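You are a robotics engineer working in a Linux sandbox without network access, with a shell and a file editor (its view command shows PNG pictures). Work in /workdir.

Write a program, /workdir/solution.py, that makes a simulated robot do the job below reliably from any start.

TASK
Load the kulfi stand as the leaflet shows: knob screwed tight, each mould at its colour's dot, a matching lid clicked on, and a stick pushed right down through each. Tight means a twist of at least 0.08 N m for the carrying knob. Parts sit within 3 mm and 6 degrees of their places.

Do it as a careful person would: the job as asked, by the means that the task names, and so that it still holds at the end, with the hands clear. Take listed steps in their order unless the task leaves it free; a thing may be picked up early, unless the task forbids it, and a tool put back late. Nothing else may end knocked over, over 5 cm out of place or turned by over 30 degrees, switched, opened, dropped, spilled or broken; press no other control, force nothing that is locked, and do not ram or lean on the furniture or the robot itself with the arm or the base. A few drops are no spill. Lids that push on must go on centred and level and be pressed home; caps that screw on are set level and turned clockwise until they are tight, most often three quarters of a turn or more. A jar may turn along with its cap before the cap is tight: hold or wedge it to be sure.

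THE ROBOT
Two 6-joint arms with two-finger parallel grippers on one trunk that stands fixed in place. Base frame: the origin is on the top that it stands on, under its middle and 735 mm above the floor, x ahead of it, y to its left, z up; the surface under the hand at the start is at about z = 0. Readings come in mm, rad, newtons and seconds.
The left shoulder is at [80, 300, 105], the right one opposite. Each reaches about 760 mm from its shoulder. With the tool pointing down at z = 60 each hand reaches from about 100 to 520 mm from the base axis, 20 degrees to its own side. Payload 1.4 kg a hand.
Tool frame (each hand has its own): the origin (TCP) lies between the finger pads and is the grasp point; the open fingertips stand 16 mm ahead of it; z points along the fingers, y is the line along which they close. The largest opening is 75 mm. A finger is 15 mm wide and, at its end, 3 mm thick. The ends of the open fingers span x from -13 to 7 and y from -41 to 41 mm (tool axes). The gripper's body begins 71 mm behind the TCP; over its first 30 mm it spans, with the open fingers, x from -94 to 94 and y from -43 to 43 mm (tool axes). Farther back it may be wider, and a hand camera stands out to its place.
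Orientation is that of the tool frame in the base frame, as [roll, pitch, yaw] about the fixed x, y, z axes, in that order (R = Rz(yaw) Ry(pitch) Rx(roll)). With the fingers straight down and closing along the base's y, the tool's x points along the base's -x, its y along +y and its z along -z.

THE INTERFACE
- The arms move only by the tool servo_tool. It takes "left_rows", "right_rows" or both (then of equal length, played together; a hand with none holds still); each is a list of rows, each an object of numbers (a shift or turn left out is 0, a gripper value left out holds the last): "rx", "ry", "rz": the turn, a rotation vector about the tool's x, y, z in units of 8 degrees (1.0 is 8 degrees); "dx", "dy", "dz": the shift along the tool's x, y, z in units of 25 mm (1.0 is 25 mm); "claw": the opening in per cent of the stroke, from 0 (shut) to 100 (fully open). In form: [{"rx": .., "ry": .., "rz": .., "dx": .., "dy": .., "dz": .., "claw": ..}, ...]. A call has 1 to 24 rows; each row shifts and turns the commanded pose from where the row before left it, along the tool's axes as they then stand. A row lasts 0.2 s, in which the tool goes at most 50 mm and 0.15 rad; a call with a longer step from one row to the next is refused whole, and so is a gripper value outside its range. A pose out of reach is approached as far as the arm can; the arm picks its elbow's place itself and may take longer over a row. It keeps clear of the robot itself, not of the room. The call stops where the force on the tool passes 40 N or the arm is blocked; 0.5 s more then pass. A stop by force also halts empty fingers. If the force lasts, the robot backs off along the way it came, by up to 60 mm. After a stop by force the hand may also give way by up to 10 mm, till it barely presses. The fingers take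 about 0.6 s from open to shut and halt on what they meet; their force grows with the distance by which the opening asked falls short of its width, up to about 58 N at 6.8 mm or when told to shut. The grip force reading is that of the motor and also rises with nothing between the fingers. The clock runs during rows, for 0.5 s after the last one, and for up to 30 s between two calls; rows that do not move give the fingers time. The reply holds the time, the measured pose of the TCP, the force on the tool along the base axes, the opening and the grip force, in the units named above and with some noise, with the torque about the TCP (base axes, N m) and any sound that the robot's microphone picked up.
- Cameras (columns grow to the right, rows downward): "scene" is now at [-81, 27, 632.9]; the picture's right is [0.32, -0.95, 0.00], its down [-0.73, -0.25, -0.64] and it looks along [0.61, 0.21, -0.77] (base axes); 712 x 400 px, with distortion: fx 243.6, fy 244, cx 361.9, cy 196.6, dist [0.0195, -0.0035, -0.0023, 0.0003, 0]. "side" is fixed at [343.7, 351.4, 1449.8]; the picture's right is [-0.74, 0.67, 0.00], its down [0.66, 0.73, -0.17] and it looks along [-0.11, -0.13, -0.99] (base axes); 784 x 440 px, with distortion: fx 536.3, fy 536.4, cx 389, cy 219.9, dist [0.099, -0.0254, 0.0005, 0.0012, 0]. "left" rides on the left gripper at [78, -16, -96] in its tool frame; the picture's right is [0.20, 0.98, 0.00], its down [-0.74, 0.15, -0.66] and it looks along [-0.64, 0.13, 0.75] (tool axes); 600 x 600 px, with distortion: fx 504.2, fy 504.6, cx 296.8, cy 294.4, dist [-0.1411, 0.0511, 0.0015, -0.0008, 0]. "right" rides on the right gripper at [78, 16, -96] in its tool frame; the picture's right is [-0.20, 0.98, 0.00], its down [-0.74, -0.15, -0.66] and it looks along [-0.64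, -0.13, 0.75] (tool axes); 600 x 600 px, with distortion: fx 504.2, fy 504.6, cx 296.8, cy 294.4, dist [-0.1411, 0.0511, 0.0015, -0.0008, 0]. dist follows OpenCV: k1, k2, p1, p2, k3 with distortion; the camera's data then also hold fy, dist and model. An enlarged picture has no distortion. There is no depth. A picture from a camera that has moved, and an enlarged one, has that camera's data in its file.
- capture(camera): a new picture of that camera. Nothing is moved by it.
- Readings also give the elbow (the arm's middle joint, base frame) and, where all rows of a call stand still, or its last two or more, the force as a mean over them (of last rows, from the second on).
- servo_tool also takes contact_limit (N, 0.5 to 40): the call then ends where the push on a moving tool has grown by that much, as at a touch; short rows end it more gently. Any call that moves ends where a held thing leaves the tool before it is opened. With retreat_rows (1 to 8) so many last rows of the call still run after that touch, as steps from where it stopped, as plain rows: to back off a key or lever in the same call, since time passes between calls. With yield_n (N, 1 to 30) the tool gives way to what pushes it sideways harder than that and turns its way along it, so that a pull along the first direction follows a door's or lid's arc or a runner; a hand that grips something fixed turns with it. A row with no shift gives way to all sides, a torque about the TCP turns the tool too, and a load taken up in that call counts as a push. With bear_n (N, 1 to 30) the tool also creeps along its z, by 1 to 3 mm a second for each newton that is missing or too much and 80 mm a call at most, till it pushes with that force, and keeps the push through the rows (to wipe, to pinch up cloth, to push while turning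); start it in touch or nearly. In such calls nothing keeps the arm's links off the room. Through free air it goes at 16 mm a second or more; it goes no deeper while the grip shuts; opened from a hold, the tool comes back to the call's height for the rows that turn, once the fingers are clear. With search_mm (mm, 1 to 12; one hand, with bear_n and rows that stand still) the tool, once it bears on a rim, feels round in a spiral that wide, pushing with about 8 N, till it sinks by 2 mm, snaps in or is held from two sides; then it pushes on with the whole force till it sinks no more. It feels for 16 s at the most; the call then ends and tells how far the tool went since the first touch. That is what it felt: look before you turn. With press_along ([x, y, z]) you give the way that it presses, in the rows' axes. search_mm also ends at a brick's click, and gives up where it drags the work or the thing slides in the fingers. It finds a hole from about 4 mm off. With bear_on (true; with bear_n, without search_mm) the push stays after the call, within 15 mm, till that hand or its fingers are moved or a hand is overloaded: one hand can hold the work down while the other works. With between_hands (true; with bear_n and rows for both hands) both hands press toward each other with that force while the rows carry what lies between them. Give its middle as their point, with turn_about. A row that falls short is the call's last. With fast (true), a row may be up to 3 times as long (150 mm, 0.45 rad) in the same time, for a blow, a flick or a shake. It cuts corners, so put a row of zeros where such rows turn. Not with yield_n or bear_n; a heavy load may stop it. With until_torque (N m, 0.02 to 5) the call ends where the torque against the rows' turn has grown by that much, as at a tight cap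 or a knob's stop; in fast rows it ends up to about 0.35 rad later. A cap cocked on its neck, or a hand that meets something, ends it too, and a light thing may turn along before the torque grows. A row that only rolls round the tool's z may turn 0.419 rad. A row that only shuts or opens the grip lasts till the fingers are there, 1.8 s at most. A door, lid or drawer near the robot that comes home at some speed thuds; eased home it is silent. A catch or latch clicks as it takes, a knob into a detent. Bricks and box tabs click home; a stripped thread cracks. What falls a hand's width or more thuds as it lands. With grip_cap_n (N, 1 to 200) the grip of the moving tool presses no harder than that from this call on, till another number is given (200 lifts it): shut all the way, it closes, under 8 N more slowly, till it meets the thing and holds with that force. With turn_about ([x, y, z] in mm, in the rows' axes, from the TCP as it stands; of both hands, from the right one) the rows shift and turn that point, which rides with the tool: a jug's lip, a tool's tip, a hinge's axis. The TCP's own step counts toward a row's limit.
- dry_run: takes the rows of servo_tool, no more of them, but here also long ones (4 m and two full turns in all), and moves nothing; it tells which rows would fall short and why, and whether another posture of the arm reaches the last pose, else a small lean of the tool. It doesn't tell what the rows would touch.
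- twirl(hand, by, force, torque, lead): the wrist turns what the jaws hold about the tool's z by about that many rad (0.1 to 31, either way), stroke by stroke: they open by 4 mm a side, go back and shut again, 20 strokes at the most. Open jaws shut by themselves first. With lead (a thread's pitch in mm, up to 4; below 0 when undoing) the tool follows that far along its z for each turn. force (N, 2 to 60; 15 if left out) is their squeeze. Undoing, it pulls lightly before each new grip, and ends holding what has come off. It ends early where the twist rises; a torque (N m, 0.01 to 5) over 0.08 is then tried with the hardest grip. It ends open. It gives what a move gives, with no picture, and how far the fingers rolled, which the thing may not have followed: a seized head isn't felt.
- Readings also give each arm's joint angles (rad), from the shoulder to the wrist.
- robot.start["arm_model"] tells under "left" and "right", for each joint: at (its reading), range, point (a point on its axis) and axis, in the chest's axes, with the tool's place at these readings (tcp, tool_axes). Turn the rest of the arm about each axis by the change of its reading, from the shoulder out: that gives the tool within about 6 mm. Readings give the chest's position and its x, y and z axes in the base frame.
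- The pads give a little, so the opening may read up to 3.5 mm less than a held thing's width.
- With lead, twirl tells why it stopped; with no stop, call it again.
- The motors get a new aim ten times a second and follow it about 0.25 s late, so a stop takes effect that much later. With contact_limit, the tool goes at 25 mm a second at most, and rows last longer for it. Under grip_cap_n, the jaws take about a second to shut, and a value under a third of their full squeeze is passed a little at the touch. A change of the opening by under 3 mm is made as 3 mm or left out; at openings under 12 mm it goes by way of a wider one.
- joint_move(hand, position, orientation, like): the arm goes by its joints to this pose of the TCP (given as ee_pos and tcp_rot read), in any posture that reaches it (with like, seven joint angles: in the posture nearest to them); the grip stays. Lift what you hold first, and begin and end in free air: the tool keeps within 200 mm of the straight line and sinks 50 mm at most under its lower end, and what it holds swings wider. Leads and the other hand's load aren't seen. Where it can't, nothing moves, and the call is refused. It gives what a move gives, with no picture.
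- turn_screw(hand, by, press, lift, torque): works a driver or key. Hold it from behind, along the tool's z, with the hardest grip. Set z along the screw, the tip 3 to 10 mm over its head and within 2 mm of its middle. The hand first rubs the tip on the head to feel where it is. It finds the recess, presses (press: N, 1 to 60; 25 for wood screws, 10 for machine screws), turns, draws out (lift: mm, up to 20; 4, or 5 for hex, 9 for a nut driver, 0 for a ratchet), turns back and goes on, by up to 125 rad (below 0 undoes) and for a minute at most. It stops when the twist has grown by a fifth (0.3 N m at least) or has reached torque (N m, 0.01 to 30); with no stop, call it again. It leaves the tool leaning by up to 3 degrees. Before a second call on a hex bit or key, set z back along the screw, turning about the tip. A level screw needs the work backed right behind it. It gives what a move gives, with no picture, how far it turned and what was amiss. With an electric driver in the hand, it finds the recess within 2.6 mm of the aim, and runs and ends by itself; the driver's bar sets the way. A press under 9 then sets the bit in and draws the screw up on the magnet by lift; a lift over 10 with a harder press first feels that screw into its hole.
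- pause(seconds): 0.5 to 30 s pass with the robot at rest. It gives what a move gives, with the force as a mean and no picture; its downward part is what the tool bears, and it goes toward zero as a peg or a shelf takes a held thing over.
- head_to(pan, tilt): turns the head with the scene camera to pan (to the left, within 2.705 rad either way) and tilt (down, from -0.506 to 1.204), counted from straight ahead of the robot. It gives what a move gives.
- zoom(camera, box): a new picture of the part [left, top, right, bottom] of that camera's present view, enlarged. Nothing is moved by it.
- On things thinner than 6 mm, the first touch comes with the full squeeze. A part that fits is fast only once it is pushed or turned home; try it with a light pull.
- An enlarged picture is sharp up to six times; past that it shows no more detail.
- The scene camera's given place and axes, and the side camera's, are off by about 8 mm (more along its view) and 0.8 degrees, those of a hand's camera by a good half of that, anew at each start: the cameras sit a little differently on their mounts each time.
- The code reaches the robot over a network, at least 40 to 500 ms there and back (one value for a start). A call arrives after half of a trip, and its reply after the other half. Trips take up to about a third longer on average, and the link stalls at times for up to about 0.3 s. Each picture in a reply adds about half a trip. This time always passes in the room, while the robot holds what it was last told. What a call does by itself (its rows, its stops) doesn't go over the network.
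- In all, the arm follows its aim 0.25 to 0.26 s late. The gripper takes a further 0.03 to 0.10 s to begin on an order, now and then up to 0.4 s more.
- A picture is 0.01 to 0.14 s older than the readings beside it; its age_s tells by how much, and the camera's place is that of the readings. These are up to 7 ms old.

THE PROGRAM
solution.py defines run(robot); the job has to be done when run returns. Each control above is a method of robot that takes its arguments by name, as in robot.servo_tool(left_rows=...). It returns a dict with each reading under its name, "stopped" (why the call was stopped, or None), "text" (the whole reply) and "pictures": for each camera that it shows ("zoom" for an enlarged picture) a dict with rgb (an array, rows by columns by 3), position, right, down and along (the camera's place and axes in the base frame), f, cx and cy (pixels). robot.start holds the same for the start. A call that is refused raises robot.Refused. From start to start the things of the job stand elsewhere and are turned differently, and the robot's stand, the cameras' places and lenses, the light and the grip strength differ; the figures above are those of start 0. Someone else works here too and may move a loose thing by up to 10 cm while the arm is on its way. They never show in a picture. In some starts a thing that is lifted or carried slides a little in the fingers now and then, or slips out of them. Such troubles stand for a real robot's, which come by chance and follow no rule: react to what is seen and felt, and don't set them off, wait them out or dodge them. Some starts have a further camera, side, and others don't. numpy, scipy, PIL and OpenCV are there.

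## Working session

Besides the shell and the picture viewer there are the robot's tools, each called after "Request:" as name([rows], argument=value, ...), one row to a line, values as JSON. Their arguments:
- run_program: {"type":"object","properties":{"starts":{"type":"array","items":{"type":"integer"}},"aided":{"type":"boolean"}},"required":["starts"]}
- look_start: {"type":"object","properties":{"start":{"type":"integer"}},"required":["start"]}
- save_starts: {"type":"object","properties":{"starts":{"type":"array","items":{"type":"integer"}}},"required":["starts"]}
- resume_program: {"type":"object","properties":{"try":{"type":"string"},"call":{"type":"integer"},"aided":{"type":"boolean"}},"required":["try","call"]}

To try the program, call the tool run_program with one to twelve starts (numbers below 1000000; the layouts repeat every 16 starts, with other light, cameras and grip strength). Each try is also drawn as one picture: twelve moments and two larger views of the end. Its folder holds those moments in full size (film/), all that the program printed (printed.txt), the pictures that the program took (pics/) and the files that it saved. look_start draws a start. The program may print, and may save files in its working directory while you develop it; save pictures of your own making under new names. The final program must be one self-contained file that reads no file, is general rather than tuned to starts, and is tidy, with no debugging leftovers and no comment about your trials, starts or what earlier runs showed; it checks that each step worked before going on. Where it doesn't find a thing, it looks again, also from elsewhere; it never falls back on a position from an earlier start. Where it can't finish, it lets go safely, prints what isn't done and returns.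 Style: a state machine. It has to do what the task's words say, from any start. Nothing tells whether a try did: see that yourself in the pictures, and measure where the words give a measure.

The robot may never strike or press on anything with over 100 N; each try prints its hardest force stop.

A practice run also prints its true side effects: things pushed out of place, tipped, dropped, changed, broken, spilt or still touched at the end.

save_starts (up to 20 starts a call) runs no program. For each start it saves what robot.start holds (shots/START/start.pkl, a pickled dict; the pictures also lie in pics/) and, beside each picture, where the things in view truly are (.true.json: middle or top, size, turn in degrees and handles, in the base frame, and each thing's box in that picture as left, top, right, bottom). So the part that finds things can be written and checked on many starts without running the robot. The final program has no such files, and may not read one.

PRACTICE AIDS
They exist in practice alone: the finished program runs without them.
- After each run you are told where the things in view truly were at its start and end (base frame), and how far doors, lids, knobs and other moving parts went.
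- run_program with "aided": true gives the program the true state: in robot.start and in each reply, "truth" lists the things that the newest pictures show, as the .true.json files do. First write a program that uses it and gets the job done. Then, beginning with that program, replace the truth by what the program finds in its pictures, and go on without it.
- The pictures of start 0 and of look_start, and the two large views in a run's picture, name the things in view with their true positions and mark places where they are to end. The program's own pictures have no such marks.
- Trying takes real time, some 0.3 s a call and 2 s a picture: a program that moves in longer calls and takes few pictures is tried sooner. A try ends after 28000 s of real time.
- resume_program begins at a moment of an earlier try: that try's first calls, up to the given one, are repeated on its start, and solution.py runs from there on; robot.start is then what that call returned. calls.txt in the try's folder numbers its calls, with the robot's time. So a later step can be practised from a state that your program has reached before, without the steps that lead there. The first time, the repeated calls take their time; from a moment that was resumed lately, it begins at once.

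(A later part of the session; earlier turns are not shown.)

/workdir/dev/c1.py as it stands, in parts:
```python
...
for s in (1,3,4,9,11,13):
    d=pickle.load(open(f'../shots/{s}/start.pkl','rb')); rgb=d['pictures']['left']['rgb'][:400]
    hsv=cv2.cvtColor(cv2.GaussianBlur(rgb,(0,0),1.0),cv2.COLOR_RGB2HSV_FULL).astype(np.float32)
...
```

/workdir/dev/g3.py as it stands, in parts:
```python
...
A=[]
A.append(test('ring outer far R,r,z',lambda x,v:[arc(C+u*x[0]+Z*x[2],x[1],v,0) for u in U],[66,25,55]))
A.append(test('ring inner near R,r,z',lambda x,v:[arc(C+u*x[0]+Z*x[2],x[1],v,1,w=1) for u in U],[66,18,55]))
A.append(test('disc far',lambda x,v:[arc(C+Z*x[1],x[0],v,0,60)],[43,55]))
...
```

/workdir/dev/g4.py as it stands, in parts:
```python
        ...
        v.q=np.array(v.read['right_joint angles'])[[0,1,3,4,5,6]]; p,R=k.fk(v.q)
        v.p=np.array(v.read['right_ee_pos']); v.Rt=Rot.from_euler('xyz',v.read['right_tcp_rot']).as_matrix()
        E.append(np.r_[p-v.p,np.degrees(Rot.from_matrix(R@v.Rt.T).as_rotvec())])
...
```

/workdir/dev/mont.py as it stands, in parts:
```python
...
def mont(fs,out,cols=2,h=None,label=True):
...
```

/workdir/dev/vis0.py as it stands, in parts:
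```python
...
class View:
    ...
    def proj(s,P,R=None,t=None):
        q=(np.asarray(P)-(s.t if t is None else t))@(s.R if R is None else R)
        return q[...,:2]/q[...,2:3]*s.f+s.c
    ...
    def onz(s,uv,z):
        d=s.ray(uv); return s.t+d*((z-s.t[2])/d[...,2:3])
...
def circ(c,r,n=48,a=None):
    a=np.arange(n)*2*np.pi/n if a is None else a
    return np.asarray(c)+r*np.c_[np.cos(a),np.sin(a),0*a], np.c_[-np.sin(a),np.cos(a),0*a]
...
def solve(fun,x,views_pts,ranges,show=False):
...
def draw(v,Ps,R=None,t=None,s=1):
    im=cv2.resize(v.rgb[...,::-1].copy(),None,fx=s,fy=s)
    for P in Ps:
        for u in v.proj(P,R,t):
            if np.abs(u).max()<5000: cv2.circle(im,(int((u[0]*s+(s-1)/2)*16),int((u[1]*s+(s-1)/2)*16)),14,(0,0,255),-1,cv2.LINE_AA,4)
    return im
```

View /tmp/a.png

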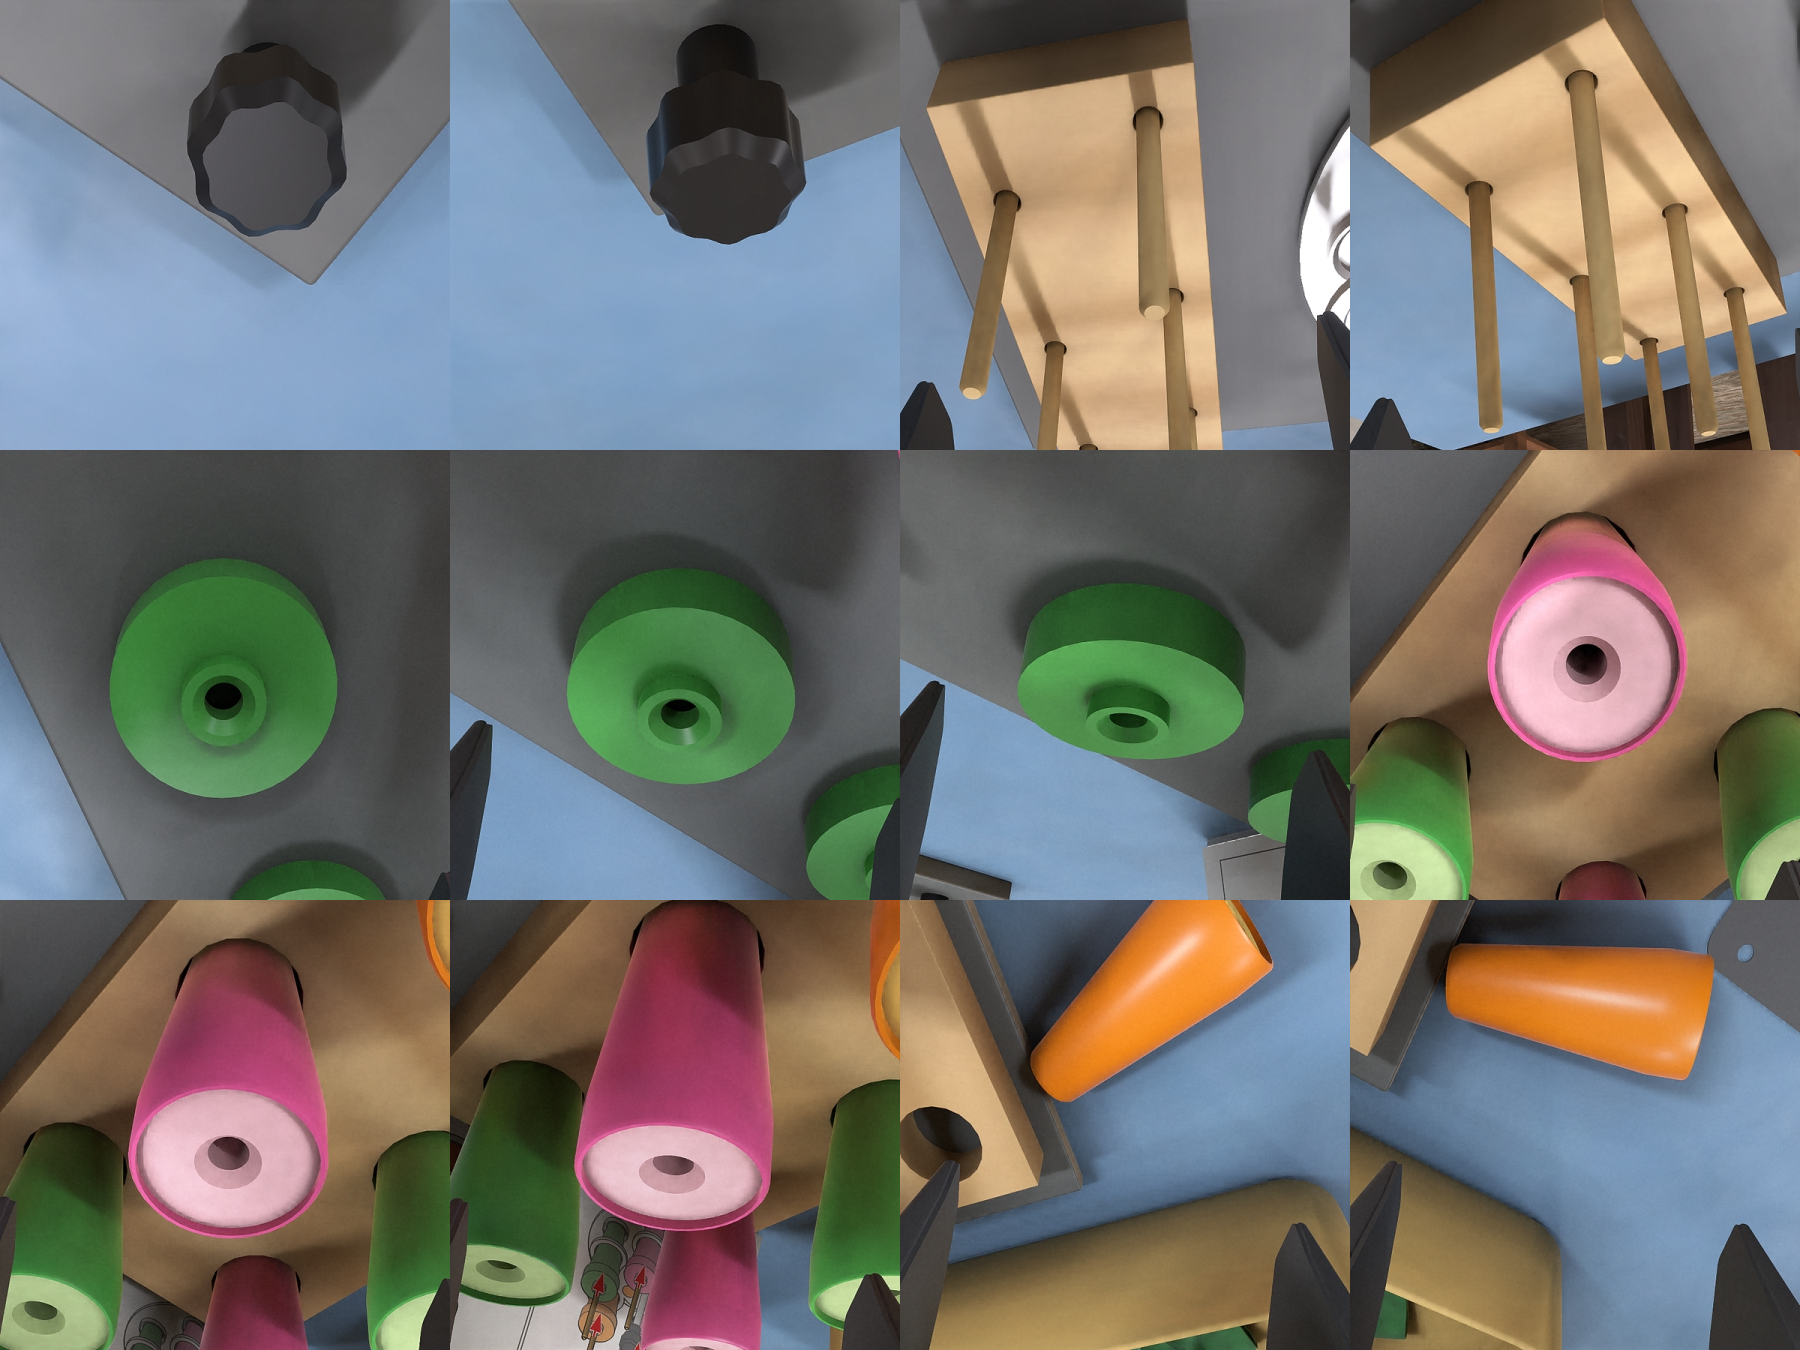

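View /tmp/b.png

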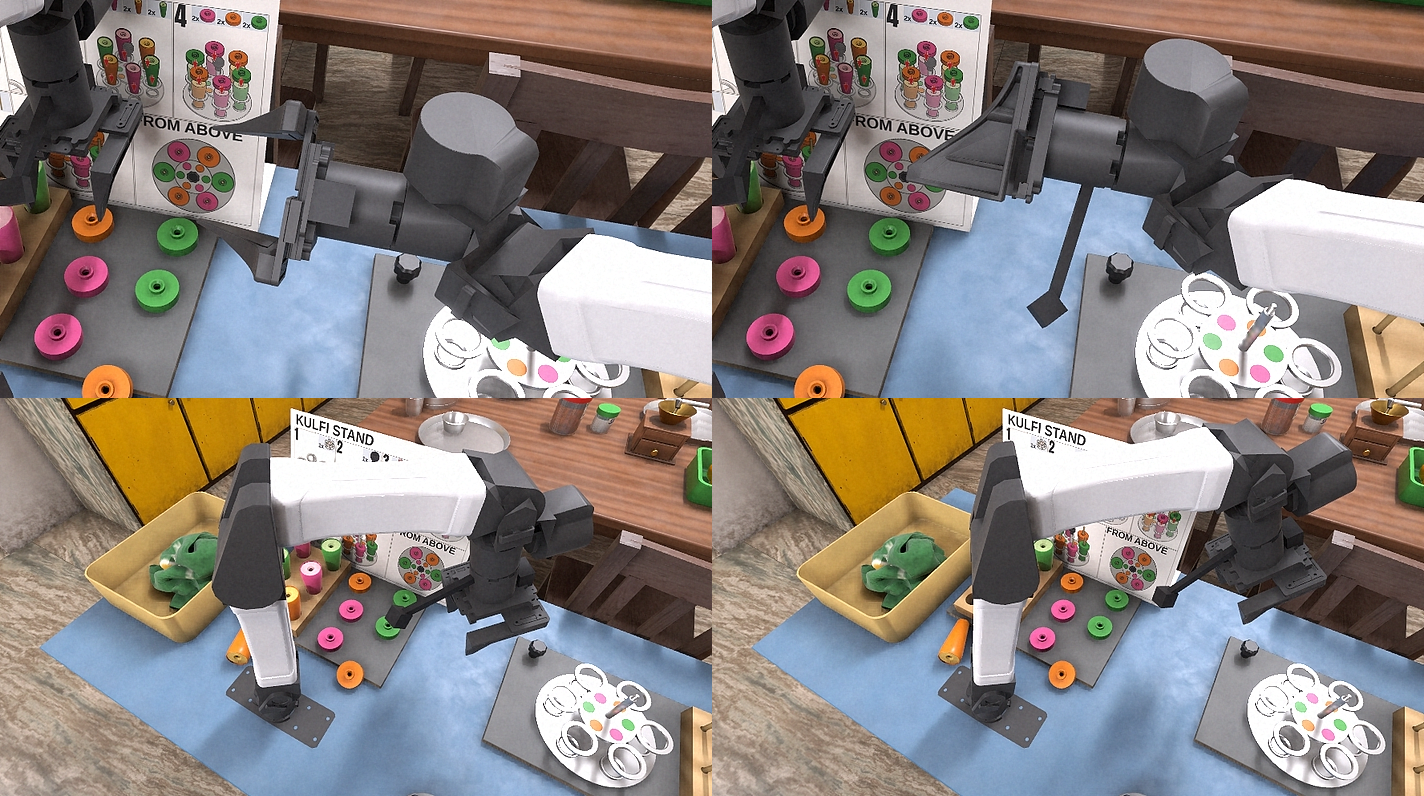

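```bash
cd /workdir/dev; cat > g6.py <<'EOF'
from vis0 import *; from mont import mont
np.set_printoptions(linewidth=200,suppress=True)
D=pickle.load(open('../runs/006_start9/data.pkl','rb')); Z=np.array([0,0,1.])
ims=[]
for l in D['log']:
    if l['tag'].startswith('grip'):
        v=View(l['pic']); p=np.array(l['read']['right_ee_pos']); R=Rot.from_euler('xyz',l['read']['right_tcp_rot']).as_matrix()
        im=cv2.resize(v.rgb[...,::-1].copy(),None,fx=2,fy=2,interpolation=cv2.INTER_CUBIC); im=(255*(im/255.)**0.6).astype(np.uint8)
        ax,off=(1,R[:,0]*-46) if l['tag']=='gripx' else (0,0*Z)
        for a in range(-120,121,20):
            u=(v.proj([p+off+R[:,ax]*a+R[:,2]*20,p+off+R[:,ax]*a-R[:,2]*260])*2).astype(int); cv2.line(im,tuple(u[0]),tuple(u[1]),(0,255,255) if a else (0,0,255),1); cv2.putText(im,str(a),tuple(u[0]-[40,0]),0,0.5,(0,0,255),2)
        for z in range(-260,21,20):
            u=(v.proj([p+off+R[:,ax]*-120+R[:,2]*z,p+off+R[:,ax]*120+R[:,2]*z])*2).astype(int); cv2.line(im,tuple(u[0]),tuple(u[1]),(0,255,255) if z else (0,0,255),1); cv2.putText(im,str(-z),tuple(u[u[:,1].argmax()]+[-10,10]),0,0.45,(0,0,255),2)
        ims.append(im[40:740,280:1180])
mont(ims,'/tmp/a.png',2)
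# profile fits
def arc(c,r,v,near,n=30,w=1.4):
    d=v.t-c; a=np.arctan2(d[1],d[0])+(0 if near else np.pi)+np.linspace(-w,w,n); return circ(c,r,a=a)
def hough(v,c0,rs,span=25):
    gx=cv2.Sobel(cv2.GaussianBlur(v.img,(0,0),3),cv2.CV_32F,1,0);gy=cv2.Sobel(cv2.GaussianBlur(v.img,(0,0),3),cv2.CV_32F,0,1); g=np.minimum(np.sqrt((gx**2+gy**2).sum(2)),25)
    o=np.stack(np.meshgrid(np.arange(-span,span,.75),np.arange(-span,span,.75),np.arange(-15,15,2.)),-1).reshape(-1,3)
    P=np.vstack([circ(c0+h*Z,r,32)[0] for r,h in rs]); u=np.clip(v.proj(o[:,None]+P).round().astype(int),0,599)
    return c0+o[g[u[...,1],u[...,0]].mean(1).argmax()]
T=D['start']['truth']
def cam(v,x): return Rot.from_rotvec(np.r_[x[:2],0]/200).as_matrix()
def prof(tag,c0,base,tests):
    V=[View(l['pic']) for l in D['log'] if l['tag']==tag]
    for v in V:
        c=hough(v,c0,[(b[0],b[1]) for b in base[:1]])
        def fun(x):
            cs=[arc(c+h*Z,r,v,near,60,w) for r,h,near,w in base]; Q=cam(v,x)
            return [(v,v.R,v.t,(np.vstack([k[0] for k in cs])-c)@Q.T+c+x[2:5],np.vstack([k[1] for k in cs]))]
        x,q=solve(fun,np.zeros(5),None,(10,6,4,2,2)); Q=cam(v,x); v.R=Q.T@v.R; v.t=Q.T@(v.t-c-x[2:5]); print(tag,np.round(c+x[2:5],1),np.round(np.degrees(x[:2]/200),1),round(q,2))
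    A=[]
    for name,r,h,near,w in tests:
        def fun(x): return [(v,v.R,v.t,*arc(x[1]*Z,x[0],v,near,40,w)) for v in V]
        x,q=solve(fun,np.array([r,h],float),None,(8,5,3,2,1.5)); print('  ',name,np.round(x,2),round(q,2)); A.append(fun(x))
    return [draw(v,[a[i][3] for a in A]) for i,v in enumerate(V)]
ims=prof('lid',np.array([288,200,24.]),[(24.5,0,0,3.1)],[('skirt bottom',24.5,-12,1,1.2),('boss top',9,6,0,3.1),('funnel',6.5,6,0,3.1),('hole',4,3,0,1.5),('boss foot',9,0,1,1.2)])
ims+=prof('mould',np.array([288,375,102.]),[(20.5,0,0,1.5),(19.3,0,1,1.3)],[('outer far',20.5,0,0,1.5),('inner near',19.3,0,1,1.4),('kulfi far',19.3,-3,0,1.2),('funnel',7,-3,0,3.1),('hole',4,-6,0,1.4),('outer near',20.5,0,1,1.4)])
mont(ims,'/tmp/b.png',3,500)
EOF
python3 g6.py
```

```text
lid [289.8 199.4  20.1] [-0.7 -0.6] 0.98
lid [292.4 196.7  21.4] [-1.  -0.9] 0.98
lid [293.1 196.3  23.1] [-0.8 -1.2] 1.0
   skirt bottom [ 24.49 -13.01] 1.0
   boss top [9.01 5.  ] 0.67
   funnel [6.66 5.02] 0.92
   hole [4.15 2.48] 1.0
   boss foot [ 8.98 -0.07] 0.57
mould [287.5 377.9  96.3] [-3.2 -2.4] 0.78
mould [294.1 380.7  91.7] [ 3.2 -0.2] 0.75
mould [290.8 377.9 100.3] [ 0.5 -0.4] 1.0
   outer far [20.47  0.03] 0.82
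   inner near [19.3   0.01] 0.85
   kulfi far [19.3  -2.25] 0.72
   funnel [ 7.13 -1.83] 0.44
   hole [ 4.38 -4.78] 0.62
   outer near [20.47  0.93] 0.52
```

View /tmp/a.png

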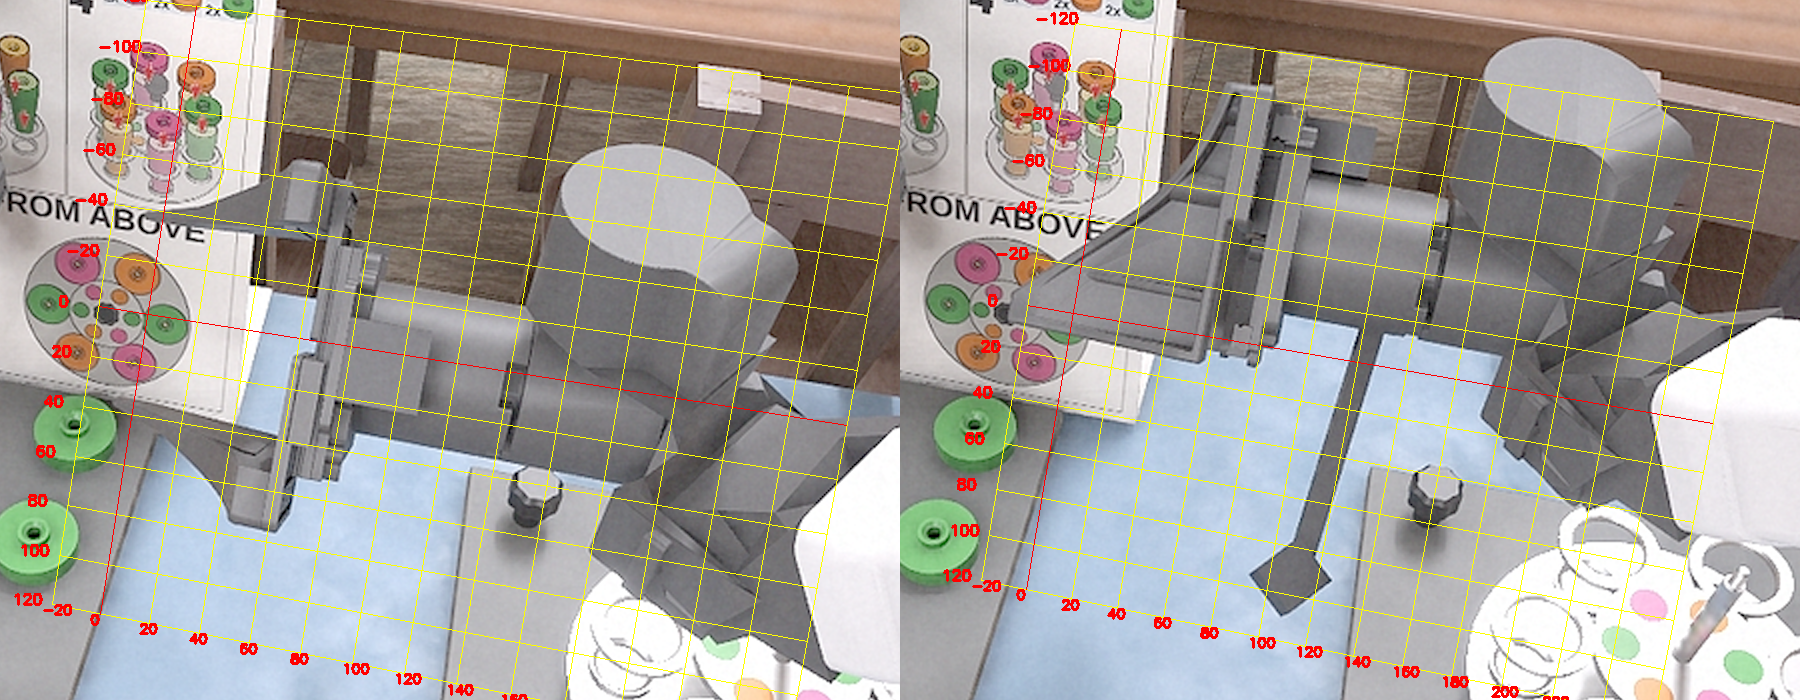

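View /tmp/b.png

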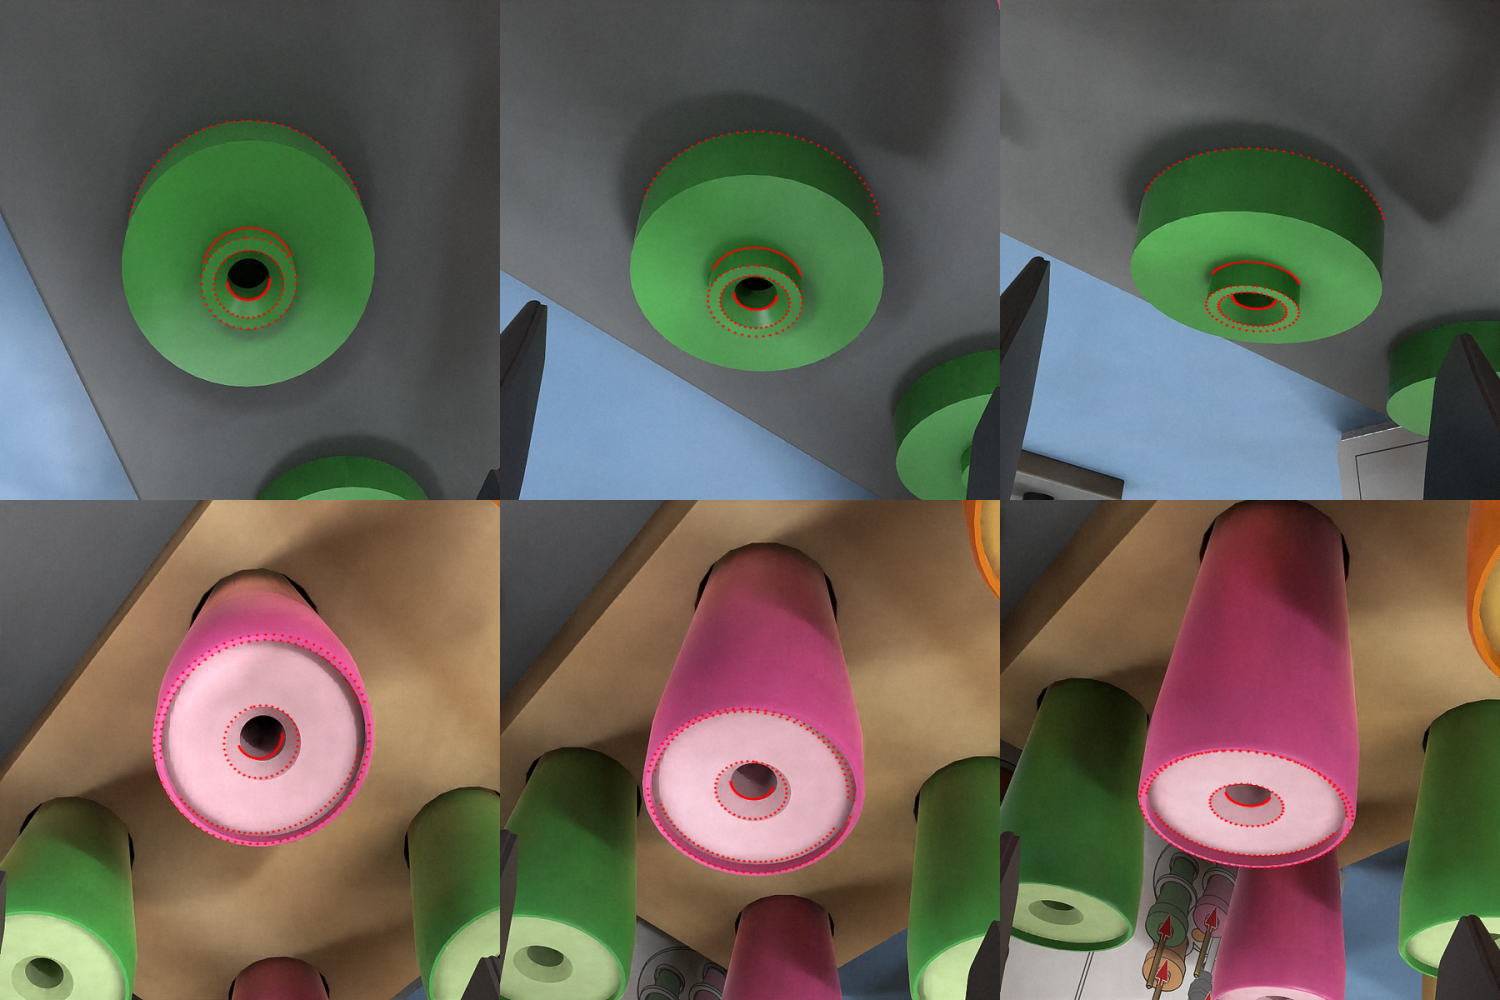

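```bash
cd /workdir/dev
cat > g7.py <<'EOF'
from vis0 import *; from mont import mont
ims=[]
for s in (12,6,2,9):
    d=pickle.load(open(f'../shots/{s}/start.pkl','rb')); p=d['pictures']['side']; v=View(p)
    K=np.array([[p['f'],0,p['cx']],[0,p['fy'],p['cy']],[0,0,1]]); u=cv2.undistort(p['rgb'],K,p['dist'])
    X,Y=np.meshgrid(np.arange(620,-180,-1.),np.arange(900,-600,-1.),indexing='ij'); uv=v.proj(np.stack([X,Y,0*X],-1)).astype(np.float32)
    im=cv2.remap(u,uv[...,0],uv[...,1],cv2.INTER_CUBIC)[...,::-1].copy()
    for x in range(-100,601,100): cv2.line(im,(0,620-x),(1500,620-x),(0,255,255),1); cv2.putText(im,str(x),(0,620-x),0,.8,(0,0,255),2)
    for y in range(-500,901,100): cv2.line(im,(900-y,0),(900-y,800),(0,255,255),1); cv2.putText(im,str(y),(900-y,790),0,.8,(0,0,255),2)
    cv2.putText(im,f"{s} cam {p['position']}",(100,30),0,1,(255,255,255),2); ims.append(im)
mont(ims,'/tmp/a.png',2,500)
EOF
python3 g7.py
```

```text
(no output)
```

View /tmp/a.png

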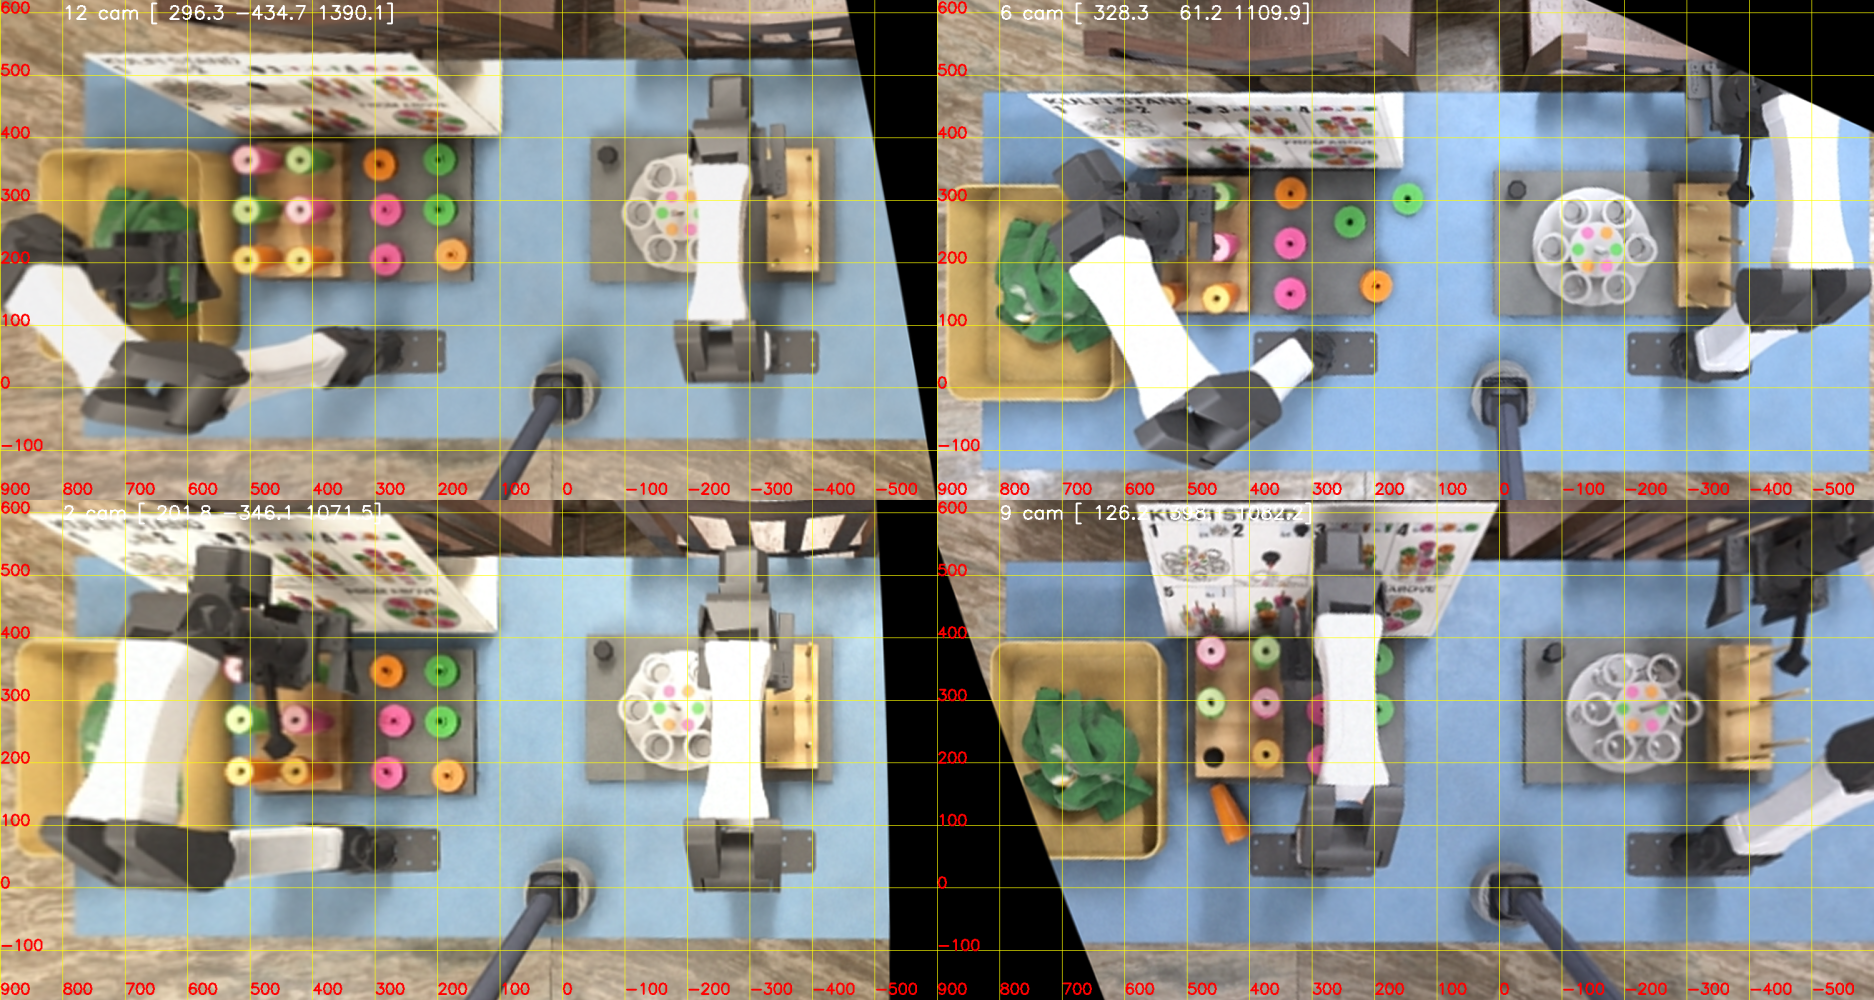

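```bash
cd /workdir/dev
cat > g8.py <<'EOF'
from vis0 import *; from mont import mont
np.set_printoptions(linewidth=200,suppress=True)
D=pickle.load(open('../runs/006_start9/data.pkl','rb')); Z=np.array([0,0,1.])
def arc(c,r,v,near,n=30,w=1.4):
    d=v.t-c; a=np.arctan2(d[1],d[0])+(0 if near else np.pi)+np.linspace(-w,w,n); return circ(c,r,a=a)
def walls(c,r0,h0,r1,h1,v,n=20):
    d=v.t-c; a=np.arctan2(d[1],d[0]); k=(r1-r0)/(h1-h0); b=np.arccos((r0+k*(d[2]-h0))/np.hypot(*d[:2])); P=[];T=[]
    for s in (1,-1):
        u=np.array([np.cos(a+s*b),np.sin(a+s*b),0]); t=np.linspace(0,1,n)[:,None]; A=c+u*r0+Z*h0;B=c+u*r1+Z*h1; P.append(A+t*(B-A)); T.append(np.tile((B-A)/np.linalg.norm(B-A),(n,1)))
    return np.vstack(P),np.vstack(T)
def lobes(c,r,amp,spin,a):
    f=lambda a:(r+amp*np.cos(8*(a-spin)))[:,None]*np.c_[np.cos(a),np.sin(a),0*a]
    T=f(a+1e-3)-f(a); return c+f(a),T/np.linalg.norm(T,axis=1)[:,None]
def st(cs): return np.vstack([k[0] for k in cs]),np.vstack([k[1] for k in cs])
ims=[]
V=[View(l['pic']) for l in D['log'] if l['tag']=='knob']
c0=[V[0].onz(np.array([268,168])*4/3,46)-34*Z,V[1].onz(np.array([278,200])*4/3,46)-34*Z]
best=None
for sp in np.arange(0,0.78,0.13):
    def fun(x):
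        L=[]
        for i,v in enumerate(V):
            c=c0[i]+x[3*i:3*i+3]; d=v.t-c; a=np.arctan2(d[1],d[0])
            cs=[lobes(c+34*Z,x[6],x[7],x[8],np.arange(80)*np.pi/40),lobes(c+x[9]*Z,15-x[10],x[10],x[8],a+np.linspace(-1.4,1.4,40)),lobes(c+x[11]*Z,15-x[10],x[10],x[8],a+np.linspace(-1.4,-.7,15)),lobes(c+x[11]*Z,15-x[10],x[10],x[8],a+np.linspace(.7,1.4,15))]
            if i: cs+=[arc(c,x[12],v,1),walls(c,x[12],0,x[12],7,v,8)]
            L.append((v,v.R,v.t,*st(cs)))
        return L
    x,q=solve(fun,np.r_[np.zeros(6),12,.6,sp,31,.7,16,8],None,(10,8,6,4,2,2))
    if best is None or q>best[1]: best=(x,q,fun(x))
print('knob',np.round(best[0],2),best[1],c0); ims+=[draw(l[0],[l[3]]) for l in best[2]]
v=[View(l['pic']) for l in D['log'] if l['tag']=='stick'][1]
top=v.onz(np.array([261,359])*4/3,127)
def fun(x):
    c=top-115*Z+[x[0],x[1],0]; b=c+[x[5],x[6],0]
    return [(v,v.R,v.t,*st([circ(c+115*Z,x[2],30),walls(c,x[3],60,x[3],112,v),circ(b+Z*30,x[4],a=np.linspace(1.5,4.8,30))]))]
h=v.onz(np.array([231,84])*4/3,42)-top
x,q=solve(fun,np.r_[0,0,2.5,3.5,4.7,h[:2]],None,(8,6,4,2,2)); print('stick',np.round(x,2),q); ims.append(draw(v,[fun(x)[0][3]]))
v=[View(l['pic']) for l in D['log'] if l['tag']=='lying'][1]
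a=v.onz(np.array([100,82])*4/3,11); b=v.onz(np.array([352,112])*4/3,20.5)
def mk(x):
    ax=b-a+[x[3],x[4],0]; ax[2]=0; ax=ax/np.linalg.norm(ax)*np.cos(.122)+Z*np.sin(.122); e=np.cross(Z,ax); e/=np.linalg.norm(e); Q=np.c_[e,np.cross(ax,e),ax]; c=a+x[:3]
    class W: t=Q.T@(v.t-c)
    P,T=st([arc(0*Z,x[5],W,1,30,1.3),arc(90*Z,x[6],W,1,40),walls(0*Z,x[5],0,x[6],x[7],W,40),walls(0*Z,x[6],x[7],x[6],90,W,10)])
    return [(v,v.R,v.t,P@Q.T+c,T@Q.T)]
x,q=solve(mk,np.r_[np.zeros(5),11,20.5,76],None,(12,8,6,4,2,2)); print('mould',np.round(x,2),q); ims.append(draw(v,[mk(x)[0][3]]))
mont(ims,'/tmp/a.png',4,450)
EOF
python3 g8.py
```

```text
knob [  7.55   6.34 -19.97   2.68   9.91  -8.34  12.54  -0.57   0.75  30.8   -0.7   17.74  10.18] 0.5346820809248555 [array([366.86762994, -65.03964117,  12.        ]), array([368.38186399, -60.41228356,  12.        ])]
stick [ 0.71  0.07  2.11  3.48  4.42 -0.9   2.63] 0.62
mould [-1.04 -0.1  -3.77 -0.87  3.14 12.13 21.07 74.52] 0.8941176470588236
```

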